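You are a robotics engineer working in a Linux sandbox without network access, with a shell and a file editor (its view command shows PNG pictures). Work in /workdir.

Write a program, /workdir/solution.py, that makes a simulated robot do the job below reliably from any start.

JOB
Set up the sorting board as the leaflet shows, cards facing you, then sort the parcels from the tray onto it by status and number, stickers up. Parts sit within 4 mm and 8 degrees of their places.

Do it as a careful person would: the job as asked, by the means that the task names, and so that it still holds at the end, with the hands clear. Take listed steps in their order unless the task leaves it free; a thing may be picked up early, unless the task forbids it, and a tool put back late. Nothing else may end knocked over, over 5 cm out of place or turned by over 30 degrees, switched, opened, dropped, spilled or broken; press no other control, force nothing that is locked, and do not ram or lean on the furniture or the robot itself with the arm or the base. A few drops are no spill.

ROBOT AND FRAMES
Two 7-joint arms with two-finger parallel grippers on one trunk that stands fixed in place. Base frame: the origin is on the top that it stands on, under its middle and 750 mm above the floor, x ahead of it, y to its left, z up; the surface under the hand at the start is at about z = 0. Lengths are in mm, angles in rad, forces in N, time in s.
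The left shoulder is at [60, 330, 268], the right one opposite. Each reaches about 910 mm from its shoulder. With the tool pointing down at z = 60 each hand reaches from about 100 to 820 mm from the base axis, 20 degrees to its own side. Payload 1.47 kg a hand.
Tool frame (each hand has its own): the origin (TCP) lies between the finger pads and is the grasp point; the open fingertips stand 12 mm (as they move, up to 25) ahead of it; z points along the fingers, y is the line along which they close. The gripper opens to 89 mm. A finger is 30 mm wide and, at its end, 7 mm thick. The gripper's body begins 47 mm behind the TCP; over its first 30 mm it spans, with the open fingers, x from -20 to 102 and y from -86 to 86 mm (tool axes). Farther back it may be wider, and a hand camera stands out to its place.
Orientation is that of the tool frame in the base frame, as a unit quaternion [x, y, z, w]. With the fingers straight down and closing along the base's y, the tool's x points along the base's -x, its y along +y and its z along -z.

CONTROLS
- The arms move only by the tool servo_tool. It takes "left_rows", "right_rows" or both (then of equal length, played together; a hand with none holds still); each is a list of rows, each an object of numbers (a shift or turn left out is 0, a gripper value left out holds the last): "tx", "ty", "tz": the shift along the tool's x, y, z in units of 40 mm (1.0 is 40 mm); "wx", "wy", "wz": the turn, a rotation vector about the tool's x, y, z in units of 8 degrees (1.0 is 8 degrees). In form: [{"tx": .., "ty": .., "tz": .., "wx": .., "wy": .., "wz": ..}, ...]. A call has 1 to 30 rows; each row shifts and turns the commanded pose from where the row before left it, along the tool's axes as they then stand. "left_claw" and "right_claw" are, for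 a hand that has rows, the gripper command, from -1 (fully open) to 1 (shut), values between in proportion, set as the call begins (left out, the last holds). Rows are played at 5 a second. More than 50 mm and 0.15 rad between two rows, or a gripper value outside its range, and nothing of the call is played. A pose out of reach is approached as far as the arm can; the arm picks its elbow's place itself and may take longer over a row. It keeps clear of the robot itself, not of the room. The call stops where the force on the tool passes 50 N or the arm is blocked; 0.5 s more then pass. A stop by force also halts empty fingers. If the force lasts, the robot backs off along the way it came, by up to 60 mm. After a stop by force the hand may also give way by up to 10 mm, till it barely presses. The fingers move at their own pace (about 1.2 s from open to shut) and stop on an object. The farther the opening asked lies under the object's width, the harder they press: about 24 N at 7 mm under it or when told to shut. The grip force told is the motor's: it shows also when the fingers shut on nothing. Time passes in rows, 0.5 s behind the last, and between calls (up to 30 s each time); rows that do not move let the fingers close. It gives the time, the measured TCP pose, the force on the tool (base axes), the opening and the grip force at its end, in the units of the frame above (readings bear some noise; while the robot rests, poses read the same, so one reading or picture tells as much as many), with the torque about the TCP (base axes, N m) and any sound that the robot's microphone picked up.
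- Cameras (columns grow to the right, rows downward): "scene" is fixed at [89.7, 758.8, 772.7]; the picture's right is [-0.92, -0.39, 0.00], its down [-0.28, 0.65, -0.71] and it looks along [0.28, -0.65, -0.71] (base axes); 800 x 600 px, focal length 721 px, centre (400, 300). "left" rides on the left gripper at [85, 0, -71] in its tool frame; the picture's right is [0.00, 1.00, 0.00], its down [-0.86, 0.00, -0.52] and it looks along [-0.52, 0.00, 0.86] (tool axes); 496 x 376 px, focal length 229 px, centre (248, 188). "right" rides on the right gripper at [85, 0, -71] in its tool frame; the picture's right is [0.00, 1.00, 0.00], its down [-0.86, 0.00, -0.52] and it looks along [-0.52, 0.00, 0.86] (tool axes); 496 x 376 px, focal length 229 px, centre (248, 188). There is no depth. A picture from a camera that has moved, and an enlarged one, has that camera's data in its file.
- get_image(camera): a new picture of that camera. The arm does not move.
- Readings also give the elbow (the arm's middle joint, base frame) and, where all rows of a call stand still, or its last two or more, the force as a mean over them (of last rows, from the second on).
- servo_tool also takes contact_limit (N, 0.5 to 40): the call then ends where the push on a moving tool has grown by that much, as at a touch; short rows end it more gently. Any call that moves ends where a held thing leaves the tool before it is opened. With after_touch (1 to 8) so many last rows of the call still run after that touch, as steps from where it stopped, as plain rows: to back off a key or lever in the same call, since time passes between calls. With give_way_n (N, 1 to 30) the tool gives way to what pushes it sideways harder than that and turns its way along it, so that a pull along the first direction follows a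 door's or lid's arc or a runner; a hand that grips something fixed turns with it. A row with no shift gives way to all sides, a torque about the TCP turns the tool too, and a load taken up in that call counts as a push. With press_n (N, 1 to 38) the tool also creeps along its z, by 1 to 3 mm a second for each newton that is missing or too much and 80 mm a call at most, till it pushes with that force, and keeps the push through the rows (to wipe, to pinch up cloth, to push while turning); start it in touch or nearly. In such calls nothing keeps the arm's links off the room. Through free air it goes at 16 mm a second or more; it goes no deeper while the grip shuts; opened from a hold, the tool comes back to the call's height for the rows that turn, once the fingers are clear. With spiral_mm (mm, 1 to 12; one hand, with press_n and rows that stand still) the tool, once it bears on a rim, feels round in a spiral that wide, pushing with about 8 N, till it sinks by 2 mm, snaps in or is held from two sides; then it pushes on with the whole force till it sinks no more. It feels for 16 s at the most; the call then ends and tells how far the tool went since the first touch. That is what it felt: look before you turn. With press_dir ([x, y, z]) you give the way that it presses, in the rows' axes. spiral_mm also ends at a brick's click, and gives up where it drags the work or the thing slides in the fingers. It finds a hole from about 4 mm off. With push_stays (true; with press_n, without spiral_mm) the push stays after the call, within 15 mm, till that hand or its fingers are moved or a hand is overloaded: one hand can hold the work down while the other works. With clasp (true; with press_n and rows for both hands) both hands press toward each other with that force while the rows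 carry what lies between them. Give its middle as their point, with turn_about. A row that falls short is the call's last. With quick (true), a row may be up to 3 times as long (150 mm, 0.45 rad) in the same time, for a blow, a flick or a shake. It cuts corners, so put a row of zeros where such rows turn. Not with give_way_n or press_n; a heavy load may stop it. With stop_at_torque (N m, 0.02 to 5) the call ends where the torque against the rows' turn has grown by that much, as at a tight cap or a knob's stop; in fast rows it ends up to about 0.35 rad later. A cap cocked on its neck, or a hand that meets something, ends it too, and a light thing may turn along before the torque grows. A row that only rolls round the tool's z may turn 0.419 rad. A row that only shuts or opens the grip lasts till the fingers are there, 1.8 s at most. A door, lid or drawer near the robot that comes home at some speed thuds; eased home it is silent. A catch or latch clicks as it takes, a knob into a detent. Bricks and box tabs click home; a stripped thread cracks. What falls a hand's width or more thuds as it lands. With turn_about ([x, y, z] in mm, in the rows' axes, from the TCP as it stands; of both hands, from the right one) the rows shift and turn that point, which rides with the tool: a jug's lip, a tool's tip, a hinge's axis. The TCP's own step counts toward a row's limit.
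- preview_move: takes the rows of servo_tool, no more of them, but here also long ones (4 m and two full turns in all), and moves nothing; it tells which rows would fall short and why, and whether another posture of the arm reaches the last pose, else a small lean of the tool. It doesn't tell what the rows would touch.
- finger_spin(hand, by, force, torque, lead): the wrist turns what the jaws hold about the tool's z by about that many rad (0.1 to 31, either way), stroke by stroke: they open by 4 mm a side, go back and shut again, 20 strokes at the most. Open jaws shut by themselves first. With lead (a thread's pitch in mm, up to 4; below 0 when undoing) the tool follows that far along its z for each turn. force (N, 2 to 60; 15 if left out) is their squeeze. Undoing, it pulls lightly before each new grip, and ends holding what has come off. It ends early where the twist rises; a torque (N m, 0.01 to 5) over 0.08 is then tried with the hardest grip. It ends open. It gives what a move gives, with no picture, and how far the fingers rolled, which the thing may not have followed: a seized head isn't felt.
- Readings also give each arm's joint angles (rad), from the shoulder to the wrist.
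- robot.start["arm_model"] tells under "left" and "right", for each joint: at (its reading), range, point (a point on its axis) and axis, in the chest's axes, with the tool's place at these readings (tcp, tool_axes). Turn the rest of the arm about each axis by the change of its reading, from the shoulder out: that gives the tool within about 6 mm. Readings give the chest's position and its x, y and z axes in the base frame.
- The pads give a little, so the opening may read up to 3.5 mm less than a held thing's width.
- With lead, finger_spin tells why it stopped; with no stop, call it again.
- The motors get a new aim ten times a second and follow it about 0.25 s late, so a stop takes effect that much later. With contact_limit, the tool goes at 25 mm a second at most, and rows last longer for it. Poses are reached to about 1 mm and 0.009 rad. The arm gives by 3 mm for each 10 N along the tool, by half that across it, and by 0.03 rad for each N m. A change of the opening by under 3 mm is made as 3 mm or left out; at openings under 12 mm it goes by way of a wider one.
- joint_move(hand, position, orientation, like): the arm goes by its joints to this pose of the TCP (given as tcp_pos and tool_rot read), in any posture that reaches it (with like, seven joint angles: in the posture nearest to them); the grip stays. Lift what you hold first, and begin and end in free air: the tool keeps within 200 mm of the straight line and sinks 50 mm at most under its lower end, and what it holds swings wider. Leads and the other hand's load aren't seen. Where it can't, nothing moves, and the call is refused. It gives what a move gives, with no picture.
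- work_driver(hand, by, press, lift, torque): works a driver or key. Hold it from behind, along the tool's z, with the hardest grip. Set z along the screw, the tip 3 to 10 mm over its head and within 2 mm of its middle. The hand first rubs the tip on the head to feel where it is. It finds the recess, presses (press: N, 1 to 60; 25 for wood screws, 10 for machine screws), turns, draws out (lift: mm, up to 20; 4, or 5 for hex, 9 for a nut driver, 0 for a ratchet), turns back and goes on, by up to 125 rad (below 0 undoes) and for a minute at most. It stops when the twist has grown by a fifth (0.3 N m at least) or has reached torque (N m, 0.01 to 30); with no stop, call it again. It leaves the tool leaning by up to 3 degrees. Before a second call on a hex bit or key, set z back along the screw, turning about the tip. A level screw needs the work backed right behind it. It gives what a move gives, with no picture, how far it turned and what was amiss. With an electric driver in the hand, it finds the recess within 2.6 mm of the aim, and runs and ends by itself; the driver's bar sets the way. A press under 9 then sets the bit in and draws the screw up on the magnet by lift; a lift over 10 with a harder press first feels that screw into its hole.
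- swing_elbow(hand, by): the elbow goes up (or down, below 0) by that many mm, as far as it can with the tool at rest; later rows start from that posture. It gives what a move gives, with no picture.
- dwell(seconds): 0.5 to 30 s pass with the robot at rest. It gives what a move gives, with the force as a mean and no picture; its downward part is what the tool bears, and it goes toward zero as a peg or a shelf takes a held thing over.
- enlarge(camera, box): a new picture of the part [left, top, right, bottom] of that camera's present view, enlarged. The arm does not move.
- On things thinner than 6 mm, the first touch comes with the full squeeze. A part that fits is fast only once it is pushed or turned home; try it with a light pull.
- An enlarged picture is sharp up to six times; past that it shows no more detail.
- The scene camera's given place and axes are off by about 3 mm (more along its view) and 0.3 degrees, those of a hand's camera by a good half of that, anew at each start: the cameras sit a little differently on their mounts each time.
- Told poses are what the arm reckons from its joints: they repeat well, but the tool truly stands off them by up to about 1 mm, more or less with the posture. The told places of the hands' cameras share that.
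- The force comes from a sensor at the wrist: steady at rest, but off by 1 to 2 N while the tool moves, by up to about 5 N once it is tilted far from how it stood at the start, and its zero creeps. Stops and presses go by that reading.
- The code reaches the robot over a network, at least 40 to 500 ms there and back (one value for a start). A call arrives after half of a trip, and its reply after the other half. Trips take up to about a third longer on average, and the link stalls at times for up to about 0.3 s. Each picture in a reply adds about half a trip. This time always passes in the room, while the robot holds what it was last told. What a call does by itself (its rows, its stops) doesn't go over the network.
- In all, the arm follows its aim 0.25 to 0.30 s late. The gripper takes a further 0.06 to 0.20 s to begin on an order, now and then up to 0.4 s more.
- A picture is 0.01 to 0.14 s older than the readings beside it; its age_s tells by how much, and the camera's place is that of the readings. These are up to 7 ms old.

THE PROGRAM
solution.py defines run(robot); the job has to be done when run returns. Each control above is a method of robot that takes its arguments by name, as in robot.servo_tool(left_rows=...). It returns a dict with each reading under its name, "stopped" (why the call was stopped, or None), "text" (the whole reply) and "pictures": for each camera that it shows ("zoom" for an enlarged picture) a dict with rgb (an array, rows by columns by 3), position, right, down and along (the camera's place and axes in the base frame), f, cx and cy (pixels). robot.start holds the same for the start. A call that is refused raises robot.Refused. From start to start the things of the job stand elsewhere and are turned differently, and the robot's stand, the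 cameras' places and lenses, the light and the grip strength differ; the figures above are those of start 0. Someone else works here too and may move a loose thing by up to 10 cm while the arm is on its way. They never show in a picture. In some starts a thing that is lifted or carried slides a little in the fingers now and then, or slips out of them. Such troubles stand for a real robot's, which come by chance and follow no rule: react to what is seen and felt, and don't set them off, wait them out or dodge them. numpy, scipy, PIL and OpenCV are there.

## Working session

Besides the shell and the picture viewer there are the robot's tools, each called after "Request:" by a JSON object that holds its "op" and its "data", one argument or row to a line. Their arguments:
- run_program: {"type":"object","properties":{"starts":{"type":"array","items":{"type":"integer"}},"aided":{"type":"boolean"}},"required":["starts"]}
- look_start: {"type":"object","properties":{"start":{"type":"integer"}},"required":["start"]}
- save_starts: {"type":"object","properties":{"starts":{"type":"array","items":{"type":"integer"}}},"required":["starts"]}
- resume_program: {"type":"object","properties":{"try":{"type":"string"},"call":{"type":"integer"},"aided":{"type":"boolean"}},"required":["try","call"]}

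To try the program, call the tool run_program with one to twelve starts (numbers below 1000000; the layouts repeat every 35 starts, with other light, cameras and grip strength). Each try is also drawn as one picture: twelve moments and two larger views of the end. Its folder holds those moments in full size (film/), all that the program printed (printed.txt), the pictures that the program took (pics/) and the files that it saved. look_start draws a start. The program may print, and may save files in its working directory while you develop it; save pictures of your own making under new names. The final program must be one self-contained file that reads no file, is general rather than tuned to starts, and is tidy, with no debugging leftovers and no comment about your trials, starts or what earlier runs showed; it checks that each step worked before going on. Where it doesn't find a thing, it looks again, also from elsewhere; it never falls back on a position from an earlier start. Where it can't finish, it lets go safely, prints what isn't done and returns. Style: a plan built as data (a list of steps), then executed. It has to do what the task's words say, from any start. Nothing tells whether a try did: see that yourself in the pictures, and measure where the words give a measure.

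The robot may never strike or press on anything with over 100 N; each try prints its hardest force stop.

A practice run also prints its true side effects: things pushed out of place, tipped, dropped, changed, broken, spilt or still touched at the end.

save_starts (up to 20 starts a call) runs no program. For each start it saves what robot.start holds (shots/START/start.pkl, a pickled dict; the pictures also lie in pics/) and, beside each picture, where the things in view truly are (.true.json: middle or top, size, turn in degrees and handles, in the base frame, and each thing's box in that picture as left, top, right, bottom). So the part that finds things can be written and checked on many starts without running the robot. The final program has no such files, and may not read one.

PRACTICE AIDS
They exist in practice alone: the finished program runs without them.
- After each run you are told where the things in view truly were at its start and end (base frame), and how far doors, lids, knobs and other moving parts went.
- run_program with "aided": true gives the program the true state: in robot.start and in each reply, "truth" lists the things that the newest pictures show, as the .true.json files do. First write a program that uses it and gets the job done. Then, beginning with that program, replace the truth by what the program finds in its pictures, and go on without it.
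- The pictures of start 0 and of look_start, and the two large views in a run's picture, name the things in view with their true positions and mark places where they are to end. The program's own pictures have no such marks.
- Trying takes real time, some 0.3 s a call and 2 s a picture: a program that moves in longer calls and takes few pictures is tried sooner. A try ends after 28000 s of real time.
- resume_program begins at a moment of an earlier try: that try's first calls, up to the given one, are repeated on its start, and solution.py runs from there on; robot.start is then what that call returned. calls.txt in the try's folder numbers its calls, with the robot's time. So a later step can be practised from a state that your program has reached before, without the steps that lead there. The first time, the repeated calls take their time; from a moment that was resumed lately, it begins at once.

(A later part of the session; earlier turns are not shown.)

```bash
cd /workdir; ls dev dev/src; cat dev/mk.sh; wc -l dev/src/*; cat dev/src/00_head* dev/src/05_const* dev/src/10_geom* dev/src/20_view*
```

```text
dev:
a.png
b.png
cal1.py
drop.py
ed.py
held.py
k.py
lg.sh
lib0.py
list.py
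m0.png
m12.png
m18.png
m6.png
meas1.py
meas2.py
mk.sh
mont.py
mp.py
off.py
pics.py
pr.sh
probe.py
r.py
res.py
sh.sh
slides.py
slips.py
sm.sh
src
st.py
t1.py
t2.py
t3.py
t4.py
t_reach.py
t_survey.py
trace.py
v.py

dev/src:
00_head.py
05_const.py
10_geom.py
20_view.py
30_board.py
40_parts.py
45_fallen.py
50_arm.py
60_job.py
#!/bin/bash
cd /workdir; cat dev/src/*.py "$@" > solution.py; python3 -m py_compile solution.py && wc -l solution.py
   17 dev/src/00_head.py
   23 dev/src/05_const.py
   49 dev/src/10_geom.py
  272 dev/src/20_view.py
   63 dev/src/30_board.py
  233 dev/src/40_parts.py
   79 dev/src/45_fallen.py
  179 dev/src/50_arm.py
  407 dev/src/60_job.py
 1322 total
"""Sets up the sorting board and sorts the parcels onto it."""

from collections import Counter
from dataclasses import dataclass, replace
from functools import lru_cache
from itertools import product
from typing import Callable

import cv2
import numpy as np
from scipy.ndimage import gaussian_filter1d
from scipy.optimize import least_squares
from scipy.spatial.transform import Rotation


class Trouble(Exception):
    """Something didn't go as it should."""


# ---------------------------------------------------------------- the kit (mm)

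# The board's frame lies under its middle, with x toward the card rail.
BOARD_HALF = (160.0, 215.0)
MAT_Z = 14.3
BOX = (77.0, 59.0)
ROW_X = (72.0, -12.0, -96.0)
LANE_Y = (150.0, 50.0, -50.0, -150.0)
DIVIDER_X, DIVIDER_Y = -12.8, (200.0, 100.0, 0.0, -100.0, -200.0)
CARD_X = 145.0
RAIL_Z = 32.0
RACK_Z = 8.0
TRAY_Z = 3.0
STICKER = (23.1, 38.2)
STICKER_TO_END, LABEL_TO_END = 17.7, 3.7
MAT_COLOUR = np.array([0.96, 1.01, 1.03])
STATUSES = ("yellow", "blue", "green", "red")
HUES = {"yellow": 47, "blue": 214, "green": 128, "red": 2, "navy": 232}
DIGITS = (((0.3, 0.2), (0.62, 0.0), (0.5, 1.0)),
          ((0.1, 0.25), (0.4, 0.0), (0.8, 0.05), (0.92, 0.3), (0.0, 1.0), (1.0, 0.98)),
          ((0.15, 0.05), (0.9, 0.0), (0.5, 0.42), (0.95, 0.65), (0.65, 0.98), (0.0, 0.95)))

# ---------------------------------------------------------------- poses

def frame(x=0.0, y=0.0, z=0.0, yaw=0.0, pitch=0.0, roll=0.0):
    """A pose as a 4 x 4 matrix, from mm and degrees."""
    pose = np.eye(4)
    pose[:3, :3] = Rotation.from_euler("ZYX", [yaw, pitch, roll], degrees=True).as_matrix()
    pose[:3, 3] = x, y, z
    return pose


def inverse(pose):
    return np.linalg.inv(pose)


def apply(pose, points):
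    return np.asarray(points, float) @ pose[:3, :3].T + pose[:3, 3]


def yaw_of(pose):
    """The heading of a pose, taken from its y axis so that pitch leaves it alone."""
    return np.degrees(np.arctan2(-pose[0, 1], pose[1, 1]))


def tilt_of(pose):
    return np.degrees(np.arccos(np.clip(pose[2, 2], -1, 1)))


def wrap(degrees):
    return (degrees + 180) % 360 - 180


def gap(a, b):
    """How far two poses lie apart: mm and degrees."""
    turn = Rotation.from_matrix(a[:3, :3].T @ b[:3, :3]).magnitude()
    return np.linalg.norm(a[:3, 3] - b[:3, 3]), np.degrees(turn)


def at_height(pose, z):
    return frame(z=z - pose[2, 3]) @ pose


def upright(pose):
    return frame(*pose[:3, 3], yaw=yaw_of(pose))


def grid(xs, ys, z=0.0):
    return np.stack(np.broadcast_arrays(np.asarray(xs)[:, None], np.asarray(ys)[None, :], z), -1)


# ---------------------------------------------------------------- pictures

@dataclass(eq=False)
class View:
    """A picture with the pose (axes right, down, along) and the lens of its camera."""
    rgb: np.ndarray
    pose: np.ndarray
    f: float
    centre: np.ndarray

    @classmethod
    def of(cls, picture, mount=np.eye(4), balance=1.0):
        pose = frame(*picture["position"])
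        axes = np.column_stack([picture["right"], picture["down"], picture["along"]])
        pose[:3, :3] = Rotation.from_matrix(axes).as_matrix()
        rgb = (np.asarray(picture["rgb"]) * balance).astype(np.float32)
        return cls(rgb, pose @ mount, picture["f"], np.array([picture["cx"], picture["cy"]]))

    @property
    def origin(self):
        return self.pose[:3, 3]

    def project(self, points):
        local = apply(inverse(self.pose), points)
        return self.centre + self.f * local[..., :2] / np.maximum(local[..., 2:], 1.0)

    def sample(self, points):
        """The colours seen toward these points; NaN outside the picture."""
        pixels = np.clip(self.project(points) - 0.5, -99, 9999).astype(np.float32)
        flat = pixels.reshape(len(pixels), -1, 2)
        colours = cv2.remap(self.rgb, flat, None, cv2.INTER_LINEAR, borderValue=(np.nan,) * 3)
        return colours.reshape(*pixels.shape[:-1], 3)

    def cast(self, points, plane):
        """Where the lines of sight through these points meet the xy plane of a pose."""
        rays = np.asarray(points) - self.origin
        return self.origin + rays * ((plane[:3, 3] - self.origin) @ plane[:3, 2] / (rays @ plane[:3, 2]))[..., None]


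class Chart:
    """A view redrawn to scale on the xy plane of a pose: rows run along x, columns along y."""

    def __init__(self, view, plane, half_x, half_y, pitch):
        self.plane, self.pitch, self.corner = plane, pitch, -np.array([half_x, half_y], float)
        points = grid(np.arange(-half_x, half_x + 1e-6, pitch), np.arange(-half_y, half_y + 1e-6, pitch))
        colours = view.sample(apply(plane, points))
        self.seen = np.isfinite(colours[..., 0])
        self.rgb = np.nan_to_num(colours)

    def pose_at(self, row, column, yaw=0.0):
        return self.plane @ frame(*(self.corner + self.pitch * np.array([row, column])), yaw=yaw)

    def blobs(self, mask, least_area):
        """Each patch of a mask as a rectangle: pose (x lengthwise), length, width, how full it is."""
        for contour in cv2.findContours(mask.astype(np.uint8), cv2.RETR_LIST, cv2.CHAIN_APPROX_SIMPLE)[0]:
            if -cv2.contourArea(contour, oriented=True) * self.pitch ** 2 < least_area:
                continue
            corners = cv2.boxPoints(cv2.minAreaRect(contour))[:, ::-1]
            short, long = sorted((corners[1] - corners[0], corners[2] - corners[1]), key=np.linalg.norm)
            length, width = np.linalg.norm(long), np.linalg.norm(short)
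            pose = self.pose_at(*corners.mean(0), np.degrees(np.arctan2(long[1], long[0])))
            full = cv2.contourArea(cv2.convexHull(contour)) / (length * width)
            yield pose, (length + 1) * self.pitch, (width + 1) * self.pitch, full

    def rectangles(self, level, lengths, widths, fullness):
        """The rectangles of a size within these bounds in which a level stands above its surroundings."""
        level = np.log(cv2.GaussianBlur(level, (0, 0), 0.7) + 12)
        groups = []
        for threshold in np.arange(level.min() + 0.05, level.max(), 0.07):
            for pose, length, width, full in self.blobs(level > threshold, 0.4 * lengths[0] * widths[0]):
                if lengths[0] < length < lengths[1] and widths[0] < width < widths[1] and full > fullness:
                    group = next((g for g in groups if gap(g[0], pose)[0] < 15), None)
                    if group is None:
                        groups.append([pose])
                    else:
                        group.append(pose)
        return [group[len(group) // 2] for group in groups]


def paleness(rgb):
    """High on white and pastel, low on dark or strong colours."""
    return rgb.min(-1)


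def whiteness(rgb):
    """The same, and low on wood too."""
    return np.clip(2 * rgb[..., 2] - rgb[..., 0], 0.4 * paleness(rgb), paleness(rgb))


def greyness(rgb):
    """High on black and white alike, low on cardboard."""
    return 255 * (rgb[..., 2] + 8) / (rgb[..., 0] + 8)


def tint(rgb, colour):
    """How strongly this colour shows; 0 on greys and on other hues."""
    plane = (rgb @ np.exp(2j * np.pi / 3 * np.arange(3))) * np.exp(-1j * np.radians(HUES[colour]))
    return np.maximum(plane.real - np.abs(plane.imag), 0)


def purity(rgb, colour):
    """The same, whatever the light."""
    return tint(rgb, colour) / (rgb.max(-1) + 1)


def digit_scores(ink, width, height, stroke):
    """How well a 1, a 2 and a 3 of this size in pixels match somewhere in a chart of ink."""
    page = np.ascontiguousarray(ink[::-1, ::-1], np.float32)
    size = np.array([width + 2.2 * stroke, height + 2 * stroke]).astype(int)
    scores = np.zeros(len(DIGITS))
    for (index, digit), wide, tall, slant in product(enumerate(DIGITS), (0.85, 1.1), (0.92, 1.04), (-0.1, 0, 0.1)):
        points = (np.array(digit) - 0.5) @ [[width * wide, 0], [height * slant, height * tall]] + size / 2
        stencil = np.zeros(size[::-1], np.float32)
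        cv2.polylines(stencil, [np.round(points).astype(np.int32)], False, 1.0, stroke)
        stencil = cv2.GaussianBlur(stencil, (0, 0), stroke / 4)
        scores[index] = max(scores[index], cv2.matchTemplate(page, stencil, cv2.TM_CCOEFF_NORMED).max())
    return scores


@dataclass
class Lines:
    """Short pieces of straight line on a thing: middles, directions across and along."""
    points: np.ndarray
    across: np.ndarray
    along: np.ndarray

    @classmethod
    def rectangle(cls, length, width, spacing, margin):
        """The outline of a rectangle, with the cross directions pointing outward."""
        pieces = []
        for (out, side, half, span), sign in product(((0, 1, length / 2, width), (1, 0, width / 2, length)), (-1, 1)):
            across, along = sign * np.eye(3)[out], np.eye(3)[side]
            end = max(span / 2 - margin, 0.5)
            pieces += [(across * half + along * at, across, along)
                       for at in np.linspace(-end, end, max(3, int(2 * end / spacing) + 1))]
        return cls(*map(np.array, zip(*pieces)))

    @classmethod
    def join(cls, many):
        return cls(*(np.concatenate(arrays) for arrays in zip(*((m.points, m.across, m.along) for m in many))))

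    def moved(self, pose):
        return Lines(apply(pose, self.points), self.across @ pose[:3, :3].T, self.along @ pose[:3, :3].T)

    def per_side(self):
        """How many pieces face toward +x, -x, +y and -y."""
        return (self.across @ np.array([[1, -1, 0, 0], [0, 0, 1, -1], [0, 0, 0, 0]]) > 0.7).sum(0)

    def __getitem__(self, chosen):
        return Lines(self.points[chosen], self.across[chosen], self.along[chosen])

    def __len__(self):
        return len(self.points)


@dataclass
class Sighting:
    """Pieces of line on a thing, and the lines of sight along which a camera saw them."""
    lines: Lines
    camera: np.ndarray
    rays: np.ndarray

    def misses(self, pose, mount=np.eye(4)):
        """By how many mm, at its end, each line of sight is off its line, were the thing at this pose."""
        camera = inverse(pose) @ self.camera @ mount
        normals = np.cross(self.lines.points - camera[:3, 3], self.lines.along)
        return (self.rays @ camera[:3, :3].T * normals).sum(1) / np.linalg.norm(normals, axis=1)

    def agreeing(self, pose, within):
        good = np.abs(self.misses(pose)) < within
        return Sighting(self.lines[good], self.camera, self.rays[good])


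PROBE_STEP = 0.1


@dataclass
class Marks:
    """Lines on a thing, the score by which they are recognised, and the length of each piece."""
    lines: Lines
    score: Callable
    run: float

    def moved(self, pose, every=1):
        return replace(self, lines=self.lines[::every].moved(pose))

    def facing(self, direction, least):
        """Those of the marks that face this way, by at least this cosine."""
        return replace(self, lines=self.lines[self.lines.across @ direction > least])

    def probe(self, view, pose, reach):
        """Searches across each piece, up to `reach` mm along x and y, for the place that scores best."""
        reaches = np.abs(self.lines.across[:, :2]) @ np.broadcast_to(reach, 2)
        offsets = np.arange(-reaches.max() - 3, reaches.max() + 3.01, PROBE_STEP)
        placed = self.lines.moved(pose)
        across = placed.points[:, None] + offsets[:, None] * placed.across[:, None]
        strips = across[:, :, None] + np.linspace(-0.5, 0.5, 7)[:, None] * self.run * placed.along[:, None, None]
        scores = np.nan_to_num(self.score(view.sample(strips).mean(2)), nan=-1)
        scores[np.abs(offsets) > reaches[:, None]] = -1
        rows, best = np.arange(len(self.lines)), scores.argmax(1)
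        before, peak, after = (scores[rows, best + shift] for shift in (-1, 0, 1))
        found = (peak > 0) & (before > -1) & (after > -1)
        fraction = 0.5 * (after - before) / (2 * peak - before - after + 1e-9)
        points = across[rows, best] + PROBE_STEP * fraction[:, None] * placed.across
        return Sighting(self.lines[found], view.pose, apply(inverse(view.pose), points[found]))


def smoothed(profiles, mm, order=0):
    return gaussian_filter1d(profiles, mm / PROBE_STEP, axis=1, order=order, truncate=3) / PROBE_STEP ** order


def beside(profiles, mm):
    return np.roll(profiles, -round(mm / PROBE_STEP), axis=1)


def white_line(colours):
    level = smoothed(np.log(colours.mean(-1) + 5), 0.5)
    before, after = beside(level, -2.5), beside(level, 2.5)
    height = level - (before + after) / 2
    return np.where(np.abs(before - after) < 0.7 * height, height - 0.1, -0.5)


def falling(level_of, least):
    """Scores the edge where a level falls off outward, by at least this share of itself."""
    def score(colours):
        level = smoothed(level_of(colours), 0.2)
        inside, outside = beside(level, -1.0), beside(level, 1.0)
        slope = np.linalg.norm(smoothed(colours, 0.2, order=1), axis=-1) * (smoothed(level, 0.2, order=1) < 0)
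        return slope * (inside - outside) * (inside - outside > least * (inside + 10))
    return score


def panel_edge(colour):
    """Scores the edge where a pale panel first gives way to a border of this colour."""
    def score(colours):
        pale, pure = smoothed(paleness(colours), 0.3), smoothed(purity(colours, colour), 0.3)
        on_panel = beside(pale, -1.0) > 0.82 * np.fmax.accumulate(pale, axis=1)
        at_border = beside(pure, 1.0) > 1.15 * beside(np.fmax.accumulate(pure, axis=1), -1.0)
        return falling(paleness, 0.15)(colours) * on_panel * at_border
    return score


def fit(view, pose, many_marks, reaches, slack):
    """The pose at which a view shows these marks, and the sightings that bear it out.

    The slack says how freely x, y, z, yaw, pitch and roll may differ from the pose expected.
    """
    slack, change = np.asarray(slack, float), np.zeros(6)

    def changed(by):
        return pose @ frame(*(by * slack))

    def errors(by):
        return np.concatenate([sighting.misses(changed(by)) for sighting in sightings] + [0.1 * by])

    for reach in reaches:
        sightings = [marks.probe(view, changed(change), reach) for marks in many_marks]
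        for loss in ("soft_l1", "cauchy"):
            change = least_squares(errors, change, loss=loss, f_scale=0.3, max_nfev=25, xtol=1e-3, ftol=1e-4).x
    return changed(change), [sighting.agreeing(changed(change), 0.6) for sighting in sightings]


def support(sightings):
    """How many pieces of line that face toward +x, -x, +y and -y were seen."""
    return sum(sighting.lines.per_side() for sighting in sightings)


def best_fit(view, poses, many_marks, reaches, slack):
    """Of the fits that start at these poses, the one that is best borne out."""
    fits = [fit(view, pose, many_marks, reaches, slack) for pose in poses]
    return max(fits, key=lambda result: np.sqrt(support(result[1])).sum())
```

```bash
cd /workdir; cat dev/src/30_board* dev/src/40_parts*
```

```text
# ---------------------------------------------------------------- the board

PRINT = Marks(Lines.join([Lines.rectangle(*BOX, 10, 9).moved(frame(x, y, MAT_Z)) for x in ROW_X for y in LANE_Y]),
              white_line, 8)
FREELY, LOOSELY, FLAT_ON_TABLE = (8, 8, 15, 5, 10, 10), (5, 5, 3, 1, 0.5, 0.5), (5, 5, 0.05, 1, 0.01, 0.01)


def search_board(view):
    """Looks for the printed boxes anywhere and at any heading; None if they aren't there."""
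    chart = Chart(view, frame(*view.origin[:2], MAT_Z), 400, 450, 1.0)
    level = cv2.GaussianBlur(np.log(paleness(chart.rgb) + 12), (0, 0), 0.8)
    thin = cv2.morphologyEx(level, cv2.MORPH_TOPHAT, np.ones((6, 6)))
    grey = np.ptp(chart.rgb, axis=2) < 0.4 * chart.rgb.max(2)
    marks = cv2.GaussianBlur(np.clip(thin * grey, 0, 0.25), (0, 0), 2.0)[::3, ::3]
    guesses = []
    for yaw in np.arange(0, 180, 1.5):
        stencil = np.zeros((161, 161), np.float32)
        lines = PRINT.lines.moved(frame(240, 240, yaw=yaw) @ frame(-ROW_X[1]))
        points = np.concatenate([lines.points + at * lines.along for at in range(-5, 6)])
        np.add.at(stencil, tuple(np.round(points[:, :2].T / 3).astype(int)), 1)
        stencil = cv2.GaussianBlur(stencil, (0, 0), 0.6) - cv2.GaussianBlur(stencil, (0, 0), 4)
        _, score, _, (column, row) = cv2.minMaxLoc(cv2.filter2D(marks, -1, stencil / np.linalg.norm(stencil)))
        guesses.append((score, chart.pose_at(3 * row, 3 * column, yaw) @ frame(-ROW_X[1], 0, -MAT_Z)))
    guess = max(guesses, key=lambda guess: guess[0])[1]
    board, (sighting,) = fit(view, guess, [PRINT], (3.4, 2.5, 1.0), LOOSELY)
    if len(sighting.lines) < 0.4 * len(PRINT.lines):
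        return None
    board = upright(at_height(board, 0))
    turned = board @ frame(2 * ROW_X[1], yaw=180)
    return max((board, turned), key=lambda pose: numbering_match(view, pose))


def numbering_match(view, board):
    """How well the boxes read 1, 2, 3 from the card rail on, were the board at this pose."""
    return sum(digit_scores(paleness(Chart(view, board @ frame(x, y, MAT_Z), 24, 18, 1.0).rgb), 17, 29, 4)[row]
               for row, x in enumerate(ROW_X) for y in LANE_Y)


def white_balance(view, board):
    """The gains that give the mat its true colour."""
    mat = np.nanmedian(view.sample(apply(board, grid(range(-130, 110, 3), range(-190, 190, 3), MAT_Z))), axis=(0, 1))
    return MAT_COLOUR * mat.mean() / mat


def camera_mount(views, board):
    """How a camera truly sits relative to its told pose, and the board's pose, from several views."""
    board = at_height(board, 0)
    guesses = [board @ frame(x, y) for x, y in product((0, -5, 5), repeat=2)]
    sightings = [best_fit(view, guesses, [PRINT], (3.4, 2.5, 1.0), LOOSELY)[1][0] for view in views]
    if min(len(sighting.lines) for sighting in sightings) < 25:
        raise Trouble("the board isn't where it was")
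    slack = np.array([2, 2, 2, 0.3, 0.3, 0.3, 20, 20, 0.3, 5, 0.03, 0.03])

    def errors(change):
        mount, moved = frame(*(change * slack)[:6]), board @ frame(*(change * slack)[6:])
        return np.concatenate([s.misses(moved, mount) / np.sqrt(len(s.lines)) for s in sightings] + [0.1 * change])

    result = least_squares(errors, np.zeros(12))
    if np.linalg.norm(result.fun[:-12]) > 0.6 * np.sqrt(len(views)):
        raise Trouble("the views of the board don't agree")
    return frame(*(result.x * slack)[:6]), upright(board @ frame(*(result.x * slack)[6:]))


# ---------------------------------------------------------------- the parts

class Part:
    """A thing to put on the board. Its frame lies in the middle of its top, with x along its length.

    spot() gives rough poses from high above, recognise() makes sure of one in an enlarged view,
    pinpoint() measures it from just above, and in_hand() measures it between the fingers.
    """
    symmetries = (0,)
    approach, pace, leeway, shut = 38.0, 5.0, 12.0, 0.0
    finger_room, drag_force, overshoot = 16.0, 6.0, 0.0

    def corners(self, pose, margin):
        """The corners of a box round as much of it as is worth a look."""
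        half_x, half_y = self.length / 2 + margin, self.width / 2 + margin
        return apply(pose, list(product((-half_x, half_x), (-half_y, half_y), (0, -self.visible_depth))))

    def distances(self, pose, points):
        """How far points lie beside or above it; below 0 inside."""
        x, y, z = np.moveaxis(apply(inverse(pose), points), -1, 0)
        return np.max([np.abs(x) - self.length / 2, np.abs(y) - self.width / 2, z], axis=0)

    def way_out(self, pose, grip, others):
        """The short shift that best gets it off what it leans on and gives the fingers room among the others."""
        rim = Lines.rectangle(self.length, self.width, 3, 0).points
        floor = at_height(upright(pose), apply(pose, rim - (0, 0, self.height))[:, 2].min())
        sides = np.outer((-1, 1), self.opening / 2 + np.array([0, 4, 7])).ravel()
        outline, fingers = apply(floor, rim), apply(floor, grid(grip[0, 3] + np.arange(-15, 16, 3), sides))

        def room(points, enough):
            return min([enough] + [other.distances(at, points).min() for other, at in others
                                   if at[2, 3] > floor[2, 3] + 4])

        def merit(shift):
            squeeze = min(room(outline + shift * share, 0) for share in (0.3, 0.6, 1))
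            downhill = min(shift @ pose[:3, 2], 6)
            return room(fingers + shift, self.finger_room) + 2 * squeeze + downhill - 0.1 * np.linalg.norm(shift)

        return max((apply(frame(yaw=yaw), (length, 0, 0)) for yaw in range(0, 360, 15) for length in range(6, 49, 6)),
                   key=merit)


class Plate(Part):
    """A thin plate that stands in slots and is known by its top edge."""
    width = 5.0
    opening, held_widths, release = 24.0, (2.0, 7.0), 18.0

    @property
    def marks(self):
        return Marks(Lines.rectangle(self.length, self.width, self.length / 24, 1.6), falling(self.level, 0.2), 2.0)

    def spot(self, view):
        chart = Chart(view, frame(*view.origin[:2], RACK_Z + self.height), 380, 260, 0.7)
        level = cv2.morphologyEx(self.level(chart.rgb), cv2.MORPH_OPEN, np.ones((3, 3)))
        return chart.rectangles(level, (0.92 * self.length, 1.1 * self.length), (3, 9), 0.7)

    def fit_top(self, view, pose, marks):
        pose, sightings = fit(view, pose, [marks], ((10, 5), 1.5), (8, 8, 4, 3, 0.01, 0.01))
        ahead, behind, left, right = support(sightings)
        whole = min(ahead, behind) >= 2 and max(left, right) >= 16
        return pose if whole and -8 < pose[2, 3] - self.height < RAIL_Z + 4 else None

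    def pinpoint(self, view, pose):
        """Goes by the sides and the nearer end."""
        marks = self.marks.facing((np.sign(apply(inverse(pose), view.origin)[0]), 0, 0), -0.5)
        pose, sightings = fit(view, pose, [marks], ((12, 6), 1.0), (8, 8, 0, 3, 0, 0))
        ahead, behind, left, right = support(sightings)
        return pose if ahead + behind >= 2 and min(left, right) >= 4 else None

    def sits(self, error, tolerance):
        """Whether it is down in its slots, in which its top may lean to either side."""
        x, y, z = error[:3, 3]
        return abs(x) < tolerance + 0.5 and abs(y) < 7 and -7 < z < self.proud and abs(yaw_of(error)) < 2.5


class Divider(Plate):
    name, colour = "divider", "navy"
    length, height, visible_depth = 278.0, 45.0, 0.0
    symmetries, leans = (0, 180), (0,)
    lookout, viewpoint = (0, 0), (0, 0)
    nudges, proud = ((0, 0), (0, 0), (-1.5, 0), (1.5, 0), (0, 2), (0, -2)), 2.5

    @staticmethod
    def level(rgb):
        return whiteness(rgb)

    def grip(self, pose, lean):
        return frame(53, 0, -9)

    def recognise(self, view, pose):
        return self.fit_top(view, pose, self.marks)

    def in_hand(self, view, hand, held):
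        """The fingers line the divider up, so only the end under the camera has to be seen."""
        held = frame(held[0, 3], 0, held[2, 3], yaw=180 * (held[1, 1] < 0))
        end = replace(self.marks.facing(held[0, :3], 0.5), run=1.0)
        pose, sightings = fit(view, hand @ held, [end], (10, 1.0), (8, 0.01, 0.01, 0.01, 0.01, 0.01))
        if support(sightings).sum() < 2:
            return held
        edge = apply(pose, end.lines.points.mean(0))
        top_or_foot = [view.cast(edge, pose @ frame(z=z)) for z in (0, -self.height)]
        held[0, 3] = apply(inverse(hand), top_or_foot)[:, 0].min() - self.length / 2
        return held


class Card(Plate):
    """A lane card; its face looks along its y."""
    length, height, visible_depth = 80.0, 70.0, 70.0
    leans = (0, -10, -20, 10)
    lookout, viewpoint = (0, 50), (0, 130)
    nudges, proud = ((0, 0), (0, 0), (2.2, 0), (-2.2, 0), (0, 2), (0, -2), (4, 0), (-4, 0)), 6.0

    def __init__(self, colour):
        self.colour, self.name = colour, f"{colour} card"

    def level(self, rgb):
        return tint(rgb, self.colour)

    def grip(self, pose, lean):
        return frame(z=-7, pitch=lean)

    def recognise(self, view, pose):
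        if apply(inverse(pose), view.origin)[1] < 0:
            pose = pose @ frame(yaw=180)
        pose = self.fit_top(view, pose, self.marks.facing((0, -1, 0), -0.5))
        if pose is None or apply(inverse(pose), view.origin)[1] < 30:
            return None
        return pose if self.shows_face(view, pose) else pose @ frame(yaw=180)

    def shows_face(self, view, pose):
        """Whether the side toward the camera has the coloured border; the back is white."""
        def strength(points):
            return np.median(purity(np.nan_to_num(view.sample(apply(pose, list(points)))), self.colour))
        border = strength(product((-38, 38), [self.width / 2], range(-40, -9, 3)))
        return border > 0.62 * strength(product(range(-35, 36, 5), [0], [0]))

    def in_hand(self, view, hand, held):
        top = self.marks.lines
        x = apply(held, top.points)[:, 0]
        foot = top[top.across @ held[0, :3] > 0.5].moved(frame(z=-self.height))
        marks = [Marks(top[(x > 20) | (x < -36)], falling(self.level, 0.1), 2), Marks(foot, falling(paleness, 0.1), 2)]
        guesses = [frame(z=-slid) @ hand @ held @ frame(pitch=pitch)
                   for pitch in (0, -9, 9) for slid in range(0, 31, 5)]
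        pose, (top, foot) = best_fit(view, guesses, marks, ((6, 1.5), 1.5), (8, 1, 8, 0.3, 4, 0.01))
        return inverse(hand) @ pose if min(*top.lines.per_side(), len(foot.lines)) >= 2 else None


class Parcel(Part):
    """A parcel, known by its sticker; its x points from the sticker to the shipping label."""
    length, width, height, visible_depth = 75.0, 53.0, 48.0, 0.0
    opening, held_widths, release = 64.0, (40.0, 57.0), 8.0
    leans = (0, -10, -20, 7, 14)
    lookout, viewpoint = (-55, 0), (0, 0)
    nudges = ((0, 0),) * 3
    label = Marks(Lines.rectangle(0, 28, 2, 0)[15:30], falling(greyness, 0.15), 2)

    def __init__(self, colour, number):
        self.colour, self.number, self.name = colour, number, f"{colour} parcel {number}"
        self.panel = Marks(Lines.rectangle(*STICKER, 3, 4.5), panel_edge(colour), 3)
        self.sticker = frame(-17.5)

    @property
    def marks(self):
        return self.panel.moved(self.sticker)

    def grip(self, pose, lean):
        return frame(z=np.clip(33 - pose[2, 3], -8, 0), pitch=lean)

    @staticmethod
    @lru_cache(maxsize=len(STATUSES))
    def stickers(view, colour):
        """Where stickers may be, judging by their pale panels or by their borders of this colour."""
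        chart = Chart(view, frame(*view.origin[:2], 46), 380, 260, 0.7)
        pale = cv2.morphologyEx(paleness(chart.rgb), cv2.MORPH_OPEN, np.ones((2, 2)))
        patches = chart.rectangles(pale, (33, 44), (19, 28), 0.85)
        patches += chart.rectangles(tint(chart.rgb, colour), (38, 48), (23, 32), 0.85)
        return [patch @ frame(yaw=yaw) for patch in patches for yaw in (-90, 90)]

    def spot(self, view):
        return [sticker @ inverse(self.sticker) for sticker in self.stickers(view, self.colour)
                if self.reads_right(view, sticker)]

    def reads_right(self, view, sticker):
        """Whether a sticker at this pose has this parcel's colour and number."""
        panel = np.median(Chart(view, sticker, 10, 17, 1.0).rgb, axis=(0, 1))
        if tint(panel, self.colour) < max(0.08 * panel.max(), *(tint(panel, colour) for colour in STATUSES)):
            return False
        ink = -Chart(view, sticker @ frame(-0.5, -13), 11.7, 8.4, 0.3).rgb[..., :2].mean(-1)
        scores = digit_scores(ink, 24, 50, 7)
        return scores.argmax() + 1 == self.number and scores.max() > 0.65

    def fit_sticker(self, view, poses, slack):
        """The pose of the sticker that lies nearest to where it would be at one of these poses."""
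        guesses = []
        for sticker in (pose @ self.sticker for pose in poses):
            chart = Chart(view, sticker, 40, 40, 0.4)
            patches = [patch @ frame(yaw=yaw) for yaw in (-90, 90)
                       for patch in chart.rectangles(paleness(chart.rgb), (32, 45), (16, 30), 0.85)]
            guesses += sorted(patches, key=lambda patch: sum(gap(patch, sticker)))[:1] + [sticker]
        sticker, sightings = best_fit(view, guesses, [self.panel], (3, 1.5, 1.0), slack)
        return sticker if (support(sightings) >= 0.5 * self.panel.lines.per_side()).all() else None

    def recognise(self, view, pose):
        sticker = self.fit_sticker(view, [pose], (5, 5, 10, 5, 0.3, 0.3))
        return sticker @ inverse(self.sticker) if sticker is not None and self.reads_right(view, sticker) else None

    def pinpoint(self, view, pose):
        """Also finds the parcel's middle: sticker and label lie at set distances from its two ends."""
        sticker = self.fit_sticker(view, [pose], (5, 5, 5, 5, 0.3, 0.3))
        if sticker is None or not self.reads_right(view, sticker):
            return None
        edge, sightings = fit(view, sticker @ frame(49.5), [self.label], (8, 1), (5, 0.01, 0.01, 5, 0.01, 0.01))
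        if support(sightings).sum() >= 8:
            ahead = (inverse(sticker) @ edge)[0, 3] + LABEL_TO_END
            self.sticker[0, 3] = (STICKER_TO_END - ahead) / 2
        return upright(sticker @ inverse(self.sticker))

    def in_hand(self, view, hand, held):
        """The fingers square the parcel up, which shows how its sticker lies on it."""
        guesses = [frame(z=-slid) @ hand @ held for slid in (0, 9, 18, 27)]
        sticker = self.fit_sticker(view, guesses, (5, 3, 5, 5, 5, 0.5))
        if sticker is None:
            return None
        seen = inverse(hand) @ sticker @ inverse(self.sticker)
        pitch = np.degrees(np.arctan2(seen[0, 2], seen[2, 2]))
        held = frame(seen[0, 3], 0, seen[2, 3], pitch=pitch) @ frame(yaw=180 * (seen[1, 1] < 0))
        self.sticker = upright(inverse(hand @ held) @ sticker)
        return held

    def sits(self, error, tolerance):
        return np.hypot(*error[:2, 3]) < tolerance and abs(error[2, 3]) < 9 and gap(error, frame())[1] < 5
```

```bash
cd /workdir; cat dev/src/45_* dev/src/50_*
```

```text
class Fallen(Part):
    """A plate that lies on its side, which is then its top. Crosswise, its x runs along the plate's height.

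    It is held edge to edge, and so only gently, or it would buckle.
    """
    visible_depth, release = 0.0, 10.0
    symmetries, leans = (0, 180), (0,)
    approach, pace, leeway = 55.0, 2.5, 5.5
    finger_room, drag_force, overshoot = 3.0, 28.0, 12.0

    def __init__(self, plate, crosswise=False):
        self.plate, self.crosswise, self.name = plate, crosswise, f"fallen {plate.name}"
        self.length, self.width = (plate.height, plate.length) if crosswise else (plate.length, plate.height)
        self.height, self.offset = plate.width, 0 if crosswise else min(self.length / 2 - 16, 53)
        self.opening, self.shut = self.width + 9, self.width - 3
        self.held_widths = (self.width - 5, self.width + 3)

    def grip(self, pose, lean):
        return frame(self.offset, 0, tip_length(self.opening) - self.height - 2)

    @staticmethod
    def is_steep(pose):
        return abs(pose[2, 1]) > 0.45 or tilt_of(pose) > 35

    def face_level(self, rgb):
        return tint(rgb, self.plate.colour)

    def level_at(self, view, pose):
        """What the side at this pose stands out by: the face's colour, a card's white back, or None."""
        rgb = Chart(view, pose, 0.45 * self.length, 0.45 * self.width, 2.0).rgb
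        if (np.percentile(purity(rgb, self.plate.colour), (35, 90)) > (0.15, 0.45)).all():
            return self.face_level
        grey = np.median(np.ptp(rgb, axis=2) / (rgb.max(2) + 1)) < 0.13
        bright = np.percentile(whiteness(rgb), 35) > 0.55 * np.percentile(whiteness(view.rgb), 99)
        return whiteness if grey and bright and isinstance(self.plate, Card) else None

    def spot(self, view):
        chart = Chart(view, frame(*view.origin[:2], 25), 380, 260, 1.0)
        white = cv2.morphologyEx(whiteness(chart.rgb), cv2.MORPH_OPEN, np.ones((7, 7)))
        lengths, widths = np.outer((self.length, self.width), (0.6, 1.2))
        return [pose for level in (self.face_level(chart.rgb), white)
                for pose in chart.rectangles(level, lengths, widths, 0.8) if self.level_at(view, pose)]

    def fit_side(self, view, guesses, reaches, slack=FREELY, of_each_edge=0.25):
        """The pose at which its outline shows, if enough of that does."""
        level = self.level_at(view, guesses[0])
        if level is None:
            return None
        outline = Lines.rectangle(self.length - 1, self.width - 0.5, 4 + self.length / 50, 5)
        pose, sightings = best_fit(view, guesses, [Marks(outline, falling(level, 0.2), 4)], reaches, slack)
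        shares = support(sightings) / outline.per_side()
        whole = shares.min() >= of_each_edge and shares.mean() > 0.65 and self.level_at(view, pose)
        return pose if whole and -3 < pose[2, 3] < 75 and tilt_of(pose) < 65 else None

    def recognise(self, view, pose):
        """A slight roll hardly shows from above, so it counts as level where that fits."""
        turns, tilts = [pose, pose @ frame(yaw=90)], ((0, 0), (-35, 0), (35, 0), (0, -35), (0, 35))
        level = self.fit_side(view, turns, (12, 4, 1.5), (*FREELY[:5], 0), of_each_edge=0.75)
        if level is not None:
            return level
        return self.fit_side(view, [turn @ frame(0, 0, 0, 0, *tilt) for turn in turns for tilt in tilts], (12, 4, 1.5))

    def pinpoint(self, view, pose):
        return self.fit_side(view, [pose], (6, 1.5), of_each_edge=0)

    def in_hand(self, view, hand, held):
        return frame(held[0, 3], 0, held[2, 3], yaw=180 * (held[1, 1] < 0))


class Slab(Part):
    """The body of the board or one of its rails, as something that may be in the way."""

    def __init__(self, near, far, top):
        self.length, self.width, self.place = far - near, 2 * BOARD_HALF[1], frame((near + far) / 2, 0, top)


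SLABS = Slab(-160, 160, MAT_Z), Slab(-160, -140, RAIL_Z), Slab(115, 160, RAIL_Z)


# ---------------------------------------------------------------- the arms

# A hand's pose is kept upright: z out of the back of the hand, x toward its camera.
FLIP = frame(roll=180)
CAMERA_IN_HAND = np.array([85.0, 0.0, 71.0])
FULL_OPENING = 89.0
HAND_LENGTH, WRIST_OFFSET = 247.0, 76.0
SWING_Z = 220.0
SHOULDER_BULGE, SHOULDER_CLEARANCE = np.array([20.0, -15.0]), 137.0


def tip_length(opening):
    """How far the fingertips stand ahead of the TCP; they swing on links of 52 mm."""
    return np.sqrt(52 ** 2 - (opening / 2 - 10) ** 2) - 27


def hand_points(opening):
    """Points in the fingertips, in the links above them, and on the underside of the gripper's body."""
    def pair(thickness, z):
        return grid(range(-16, 17, 4), np.outer((-1, 1), opening / 2 + np.arange(0, thickness + 1, 4)).ravel(), z)

    groups = pair(8, 8 - tip_length(opening)), pair(20, 20), grid(range(-20, 103, 4), (-86, 0, 86), 47)
    return np.concatenate([group.reshape(-1, 3) for group in groups])


def eye(x, y, z, pitch):
    """The pose of a hand whose camera is at this point."""
    return frame(x, y, z, pitch=pitch) @ frame(*-CAMERA_IN_HAND)


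class Arm:
    def __init__(self, robot, side):
        self.robot, self.side, self.state = robot, side, robot.start
        self.sign = 1 if side == "left" else -1
        self.shoulder = np.add(robot.start["chest position"], robot.start["arm_model"][side]["point"][0])
        view = View.of(robot.start["pictures"][side])
        self.camera = replace(view, pose=inverse(self.pose) @ view.pose)
        self.mount, self.balance = np.eye(4), np.ones(3)

    def reading(self, name):
        return self.state[f"{self.side}_{name}"]

    @property
    def pose(self):
        tool = frame(*self.reading("tcp_pos"))
        tool[:3, :3] = Rotation.from_quat(self.reading("tool_rot")).as_matrix()
        return tool @ FLIP

    def look(self):
        return View.of(self.robot.get_image(camera=self.side)["pictures"][self.side], self.mount, self.balance)

    def zoom(self, box):
        reply = self.robot.enlarge(camera=self.side, box=list(map(int, box)))
        return View.of(reply["pictures"]["zoom"], self.mount, self.balance)

    def look_at(self, points):
        """The closest view that holds these points, as far as the camera sees them."""
        whole = np.array(self.camera.rgb.shape[1::-1])
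        camera = replace(self.camera, pose=self.pose @ self.camera.pose @ self.mount)
        pixels = np.clip(camera.project(points), 0, whole)
        size = np.round(whole * max(1 / 6, *np.ptp(pixels, axis=0) / whole))
        corner = np.clip(np.round((pixels.min(0) + pixels.max(0) - size) / 2), 0, whole - size)
        return self.zoom([*corner, *(corner + size)])

    def panorama(self):
        """The strip between the open fingers, twice enlarged."""
        height, width = self.camera.rgb.shape[:2]
        upper, lower = (self.zoom([width / 4, top, 3 * width / 4, top + height / 2]) for top in (0, height / 2))
        return replace(upper, rgb=np.vstack([upper.rgb, lower.rgb]))

    def bearing(self, pose):
        x, y, _ = apply(pose, (0, 0, HAND_LENGTH)) - self.shoulder
        return np.degrees(np.arctan2(y, x))

    def twist(self, pose):
        return wrap(yaw_of(pose) - self.bearing(pose))

    def crowding(self, pose):
        """By how many mm the gripper at this pose comes too close to the other arm's shoulder."""
        other = (self.shoulder[:2] * (1, self.sign) + SHOULDER_BULGE) * (1, -self.sign)
        return SHOULDER_CLEARANCE - np.linalg.norm(apply(pose, (20, 0, 80))[:2] - other)

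    def strain(self, pose):
        """By about how many mm a pose lies outside the arm's comfortable range."""
        x, y, z = apply(inverse(pose), self.shoulder)
        stretch = np.hypot(np.hypot(x, y) - WRIST_OFFSET, z - HAND_LENGTH)
        cramp = max(122 - stretch, 160 - np.hypot(x, y), self.crowding(pose))
        return max(0, stretch - 600, cramp, 2 * (abs(self.twist(pose)) - 150))

    def path(self, goals, step):
        """Poses along straight lines through the goals; the hand turns the way that its wrist allows."""
        poses, start = [], self.pose
        wrist = self.sign * np.degrees(self.reading("joint angles")[6])
        twist = wrist + wrap(self.twist(start) - wrist)
        for goal in goals:
            turn = self.twist(goal) - twist + self.bearing(goal) - self.bearing(start)
            if gap(start, goal)[1] < 30 and abs(twist + wrap(self.twist(goal) - twist)) < 190:
                turn = wrap(turn)
            lean = Rotation.from_matrix((inverse(frame(yaw=turn) @ start) @ goal)[:3, :3]).as_rotvec()
            shift = goal[:3, 3] - start[:3, 3]
            count = int(max(np.linalg.norm(shift) / step, (abs(turn) + np.degrees(np.linalg.norm(lean))) / 8.4)) + 1
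            for share in np.arange(1, count + 1) / count:
                pose = frame(yaw=turn * share) @ start
                pose[:3, :3] = pose[:3, :3] @ Rotation.from_rotvec(lean * share).as_matrix()
                pose[:3, 3] = start[:3, 3] + shift * share
                poses.append(pose)
            start, twist = goal, twist + turn - self.bearing(goal) + self.bearing(start)
        return poses

    def move(self, *goals, step=45.0, settle=1, touch=None, **options):
        """Goes through the goals. With `touch` (N) it ends at such a push, and tells whether it did."""
        poses = [self.pose] + self.path(goals, step) + [goals[-1]] * settle
        rows = []
        for before, after in zip(poses, poses[1:]):
            change = inverse(before @ FLIP) @ after @ FLIP
            values = [*change[:3, 3] / 40, *Rotation.from_matrix(change[:3, :3]).as_rotvec(degrees=True) / 8]
            rows.append(dict(zip(("tx", "ty", "tz", "wx", "wy", "wz"), map(float, values))))
        for first in range(0, len(rows), 30):
            limit = {} if touch is None else {"contact_limit": touch}
            self.state = self.robot.servo_tool(**{f"{self.side}_rows": rows[first:first + 30]}, **limit, **options)
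            stopped = self.state["stopped"]
            if stopped and touch is not None and "as much as was asked" in stopped:
                return True
            if stopped:
                raise Trouble(stopped)
        return False

    def move_exactly(self, goal, within=0.8):
        """Goes to the goal, and makes up for what the arm falls short."""
        for _ in range(3):
            distance, angle = gap(self.pose, goal)
            if distance < within and angle < 0.7 * within:
                return
            self.move(goal)
        if gap(self.pose, goal)[0] > within + 3:
            raise Trouble(f"the {self.side} arm doesn't reach")

    def set_fingers(self, opening):
        claw = 1 - 2 * min(opening, FULL_OPENING) / FULL_OPENING
        self.state = self.robot.servo_tool(**{f"{self.side}_rows": [{"tx": 0.0}], f"{self.side}_claw": claw})

    def back_off(self, release, distance):
        """Opens the fingers by so much and draws them back along their length."""
        self.set_fingers(self.reading("gripper_width") + release)
        self.move(self.pose @ frame(z=distance), step=20)
        self.set_fingers(FULL_OPENING)

    def rise(self, z, step=45.0):
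        if self.pose[2, 3] < z - 3:
            self.move(at_height(self.pose, z), step=step, settle=0)

    def cross(self, goal, step):
        """Goes to the goal, by a bend forward if the straight way leads close by the other shoulder."""
        closest = max(self.path([goal], 20), key=self.crowding)
        bends = self.crowding(closest) > -10 and gap(self.pose, goal)[0] > 20
        self.move(*[frame(50) @ closest] * int(bends), goal, step=step, settle=2)

    def travel(self, goal, clear_z, step=45.0):
        """Goes to the goal, crossing the table no lower than `clear_z`."""
        self.rise(clear_z)
        self.cross(at_height(goal, max(goal[2, 3], clear_z)), step)
        if goal[2, 3] < clear_z:
            self.move(goal, step=step)

    def swing_to(self, goal, shoulder_in=0.0):
        """Takes the empty hand to a pose high up, by the joints so that the elbow ends above the arm."""
        self.rise(SWING_Z)
        first, last = self.sign * np.radians([-self.bearing(goal), self.twist(goal)])
        posture = [first + shoulder_in, -0.2, -shoulder_in, 2.1, 0.0, 1.2, last]
        try:
            self.state = self.robot.joint_move(
                hand=self.side, position=goal[:3, 3].tolist(), like=posture,
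                orientation=Rotation.from_matrix((goal @ FLIP)[:3, :3]).as_quat().tolist())
        except self.robot.Refused:
            self.travel(goal, goal[2, 3])
        if self.state["stopped"]:
            raise Trouble(self.state["stopped"])
```

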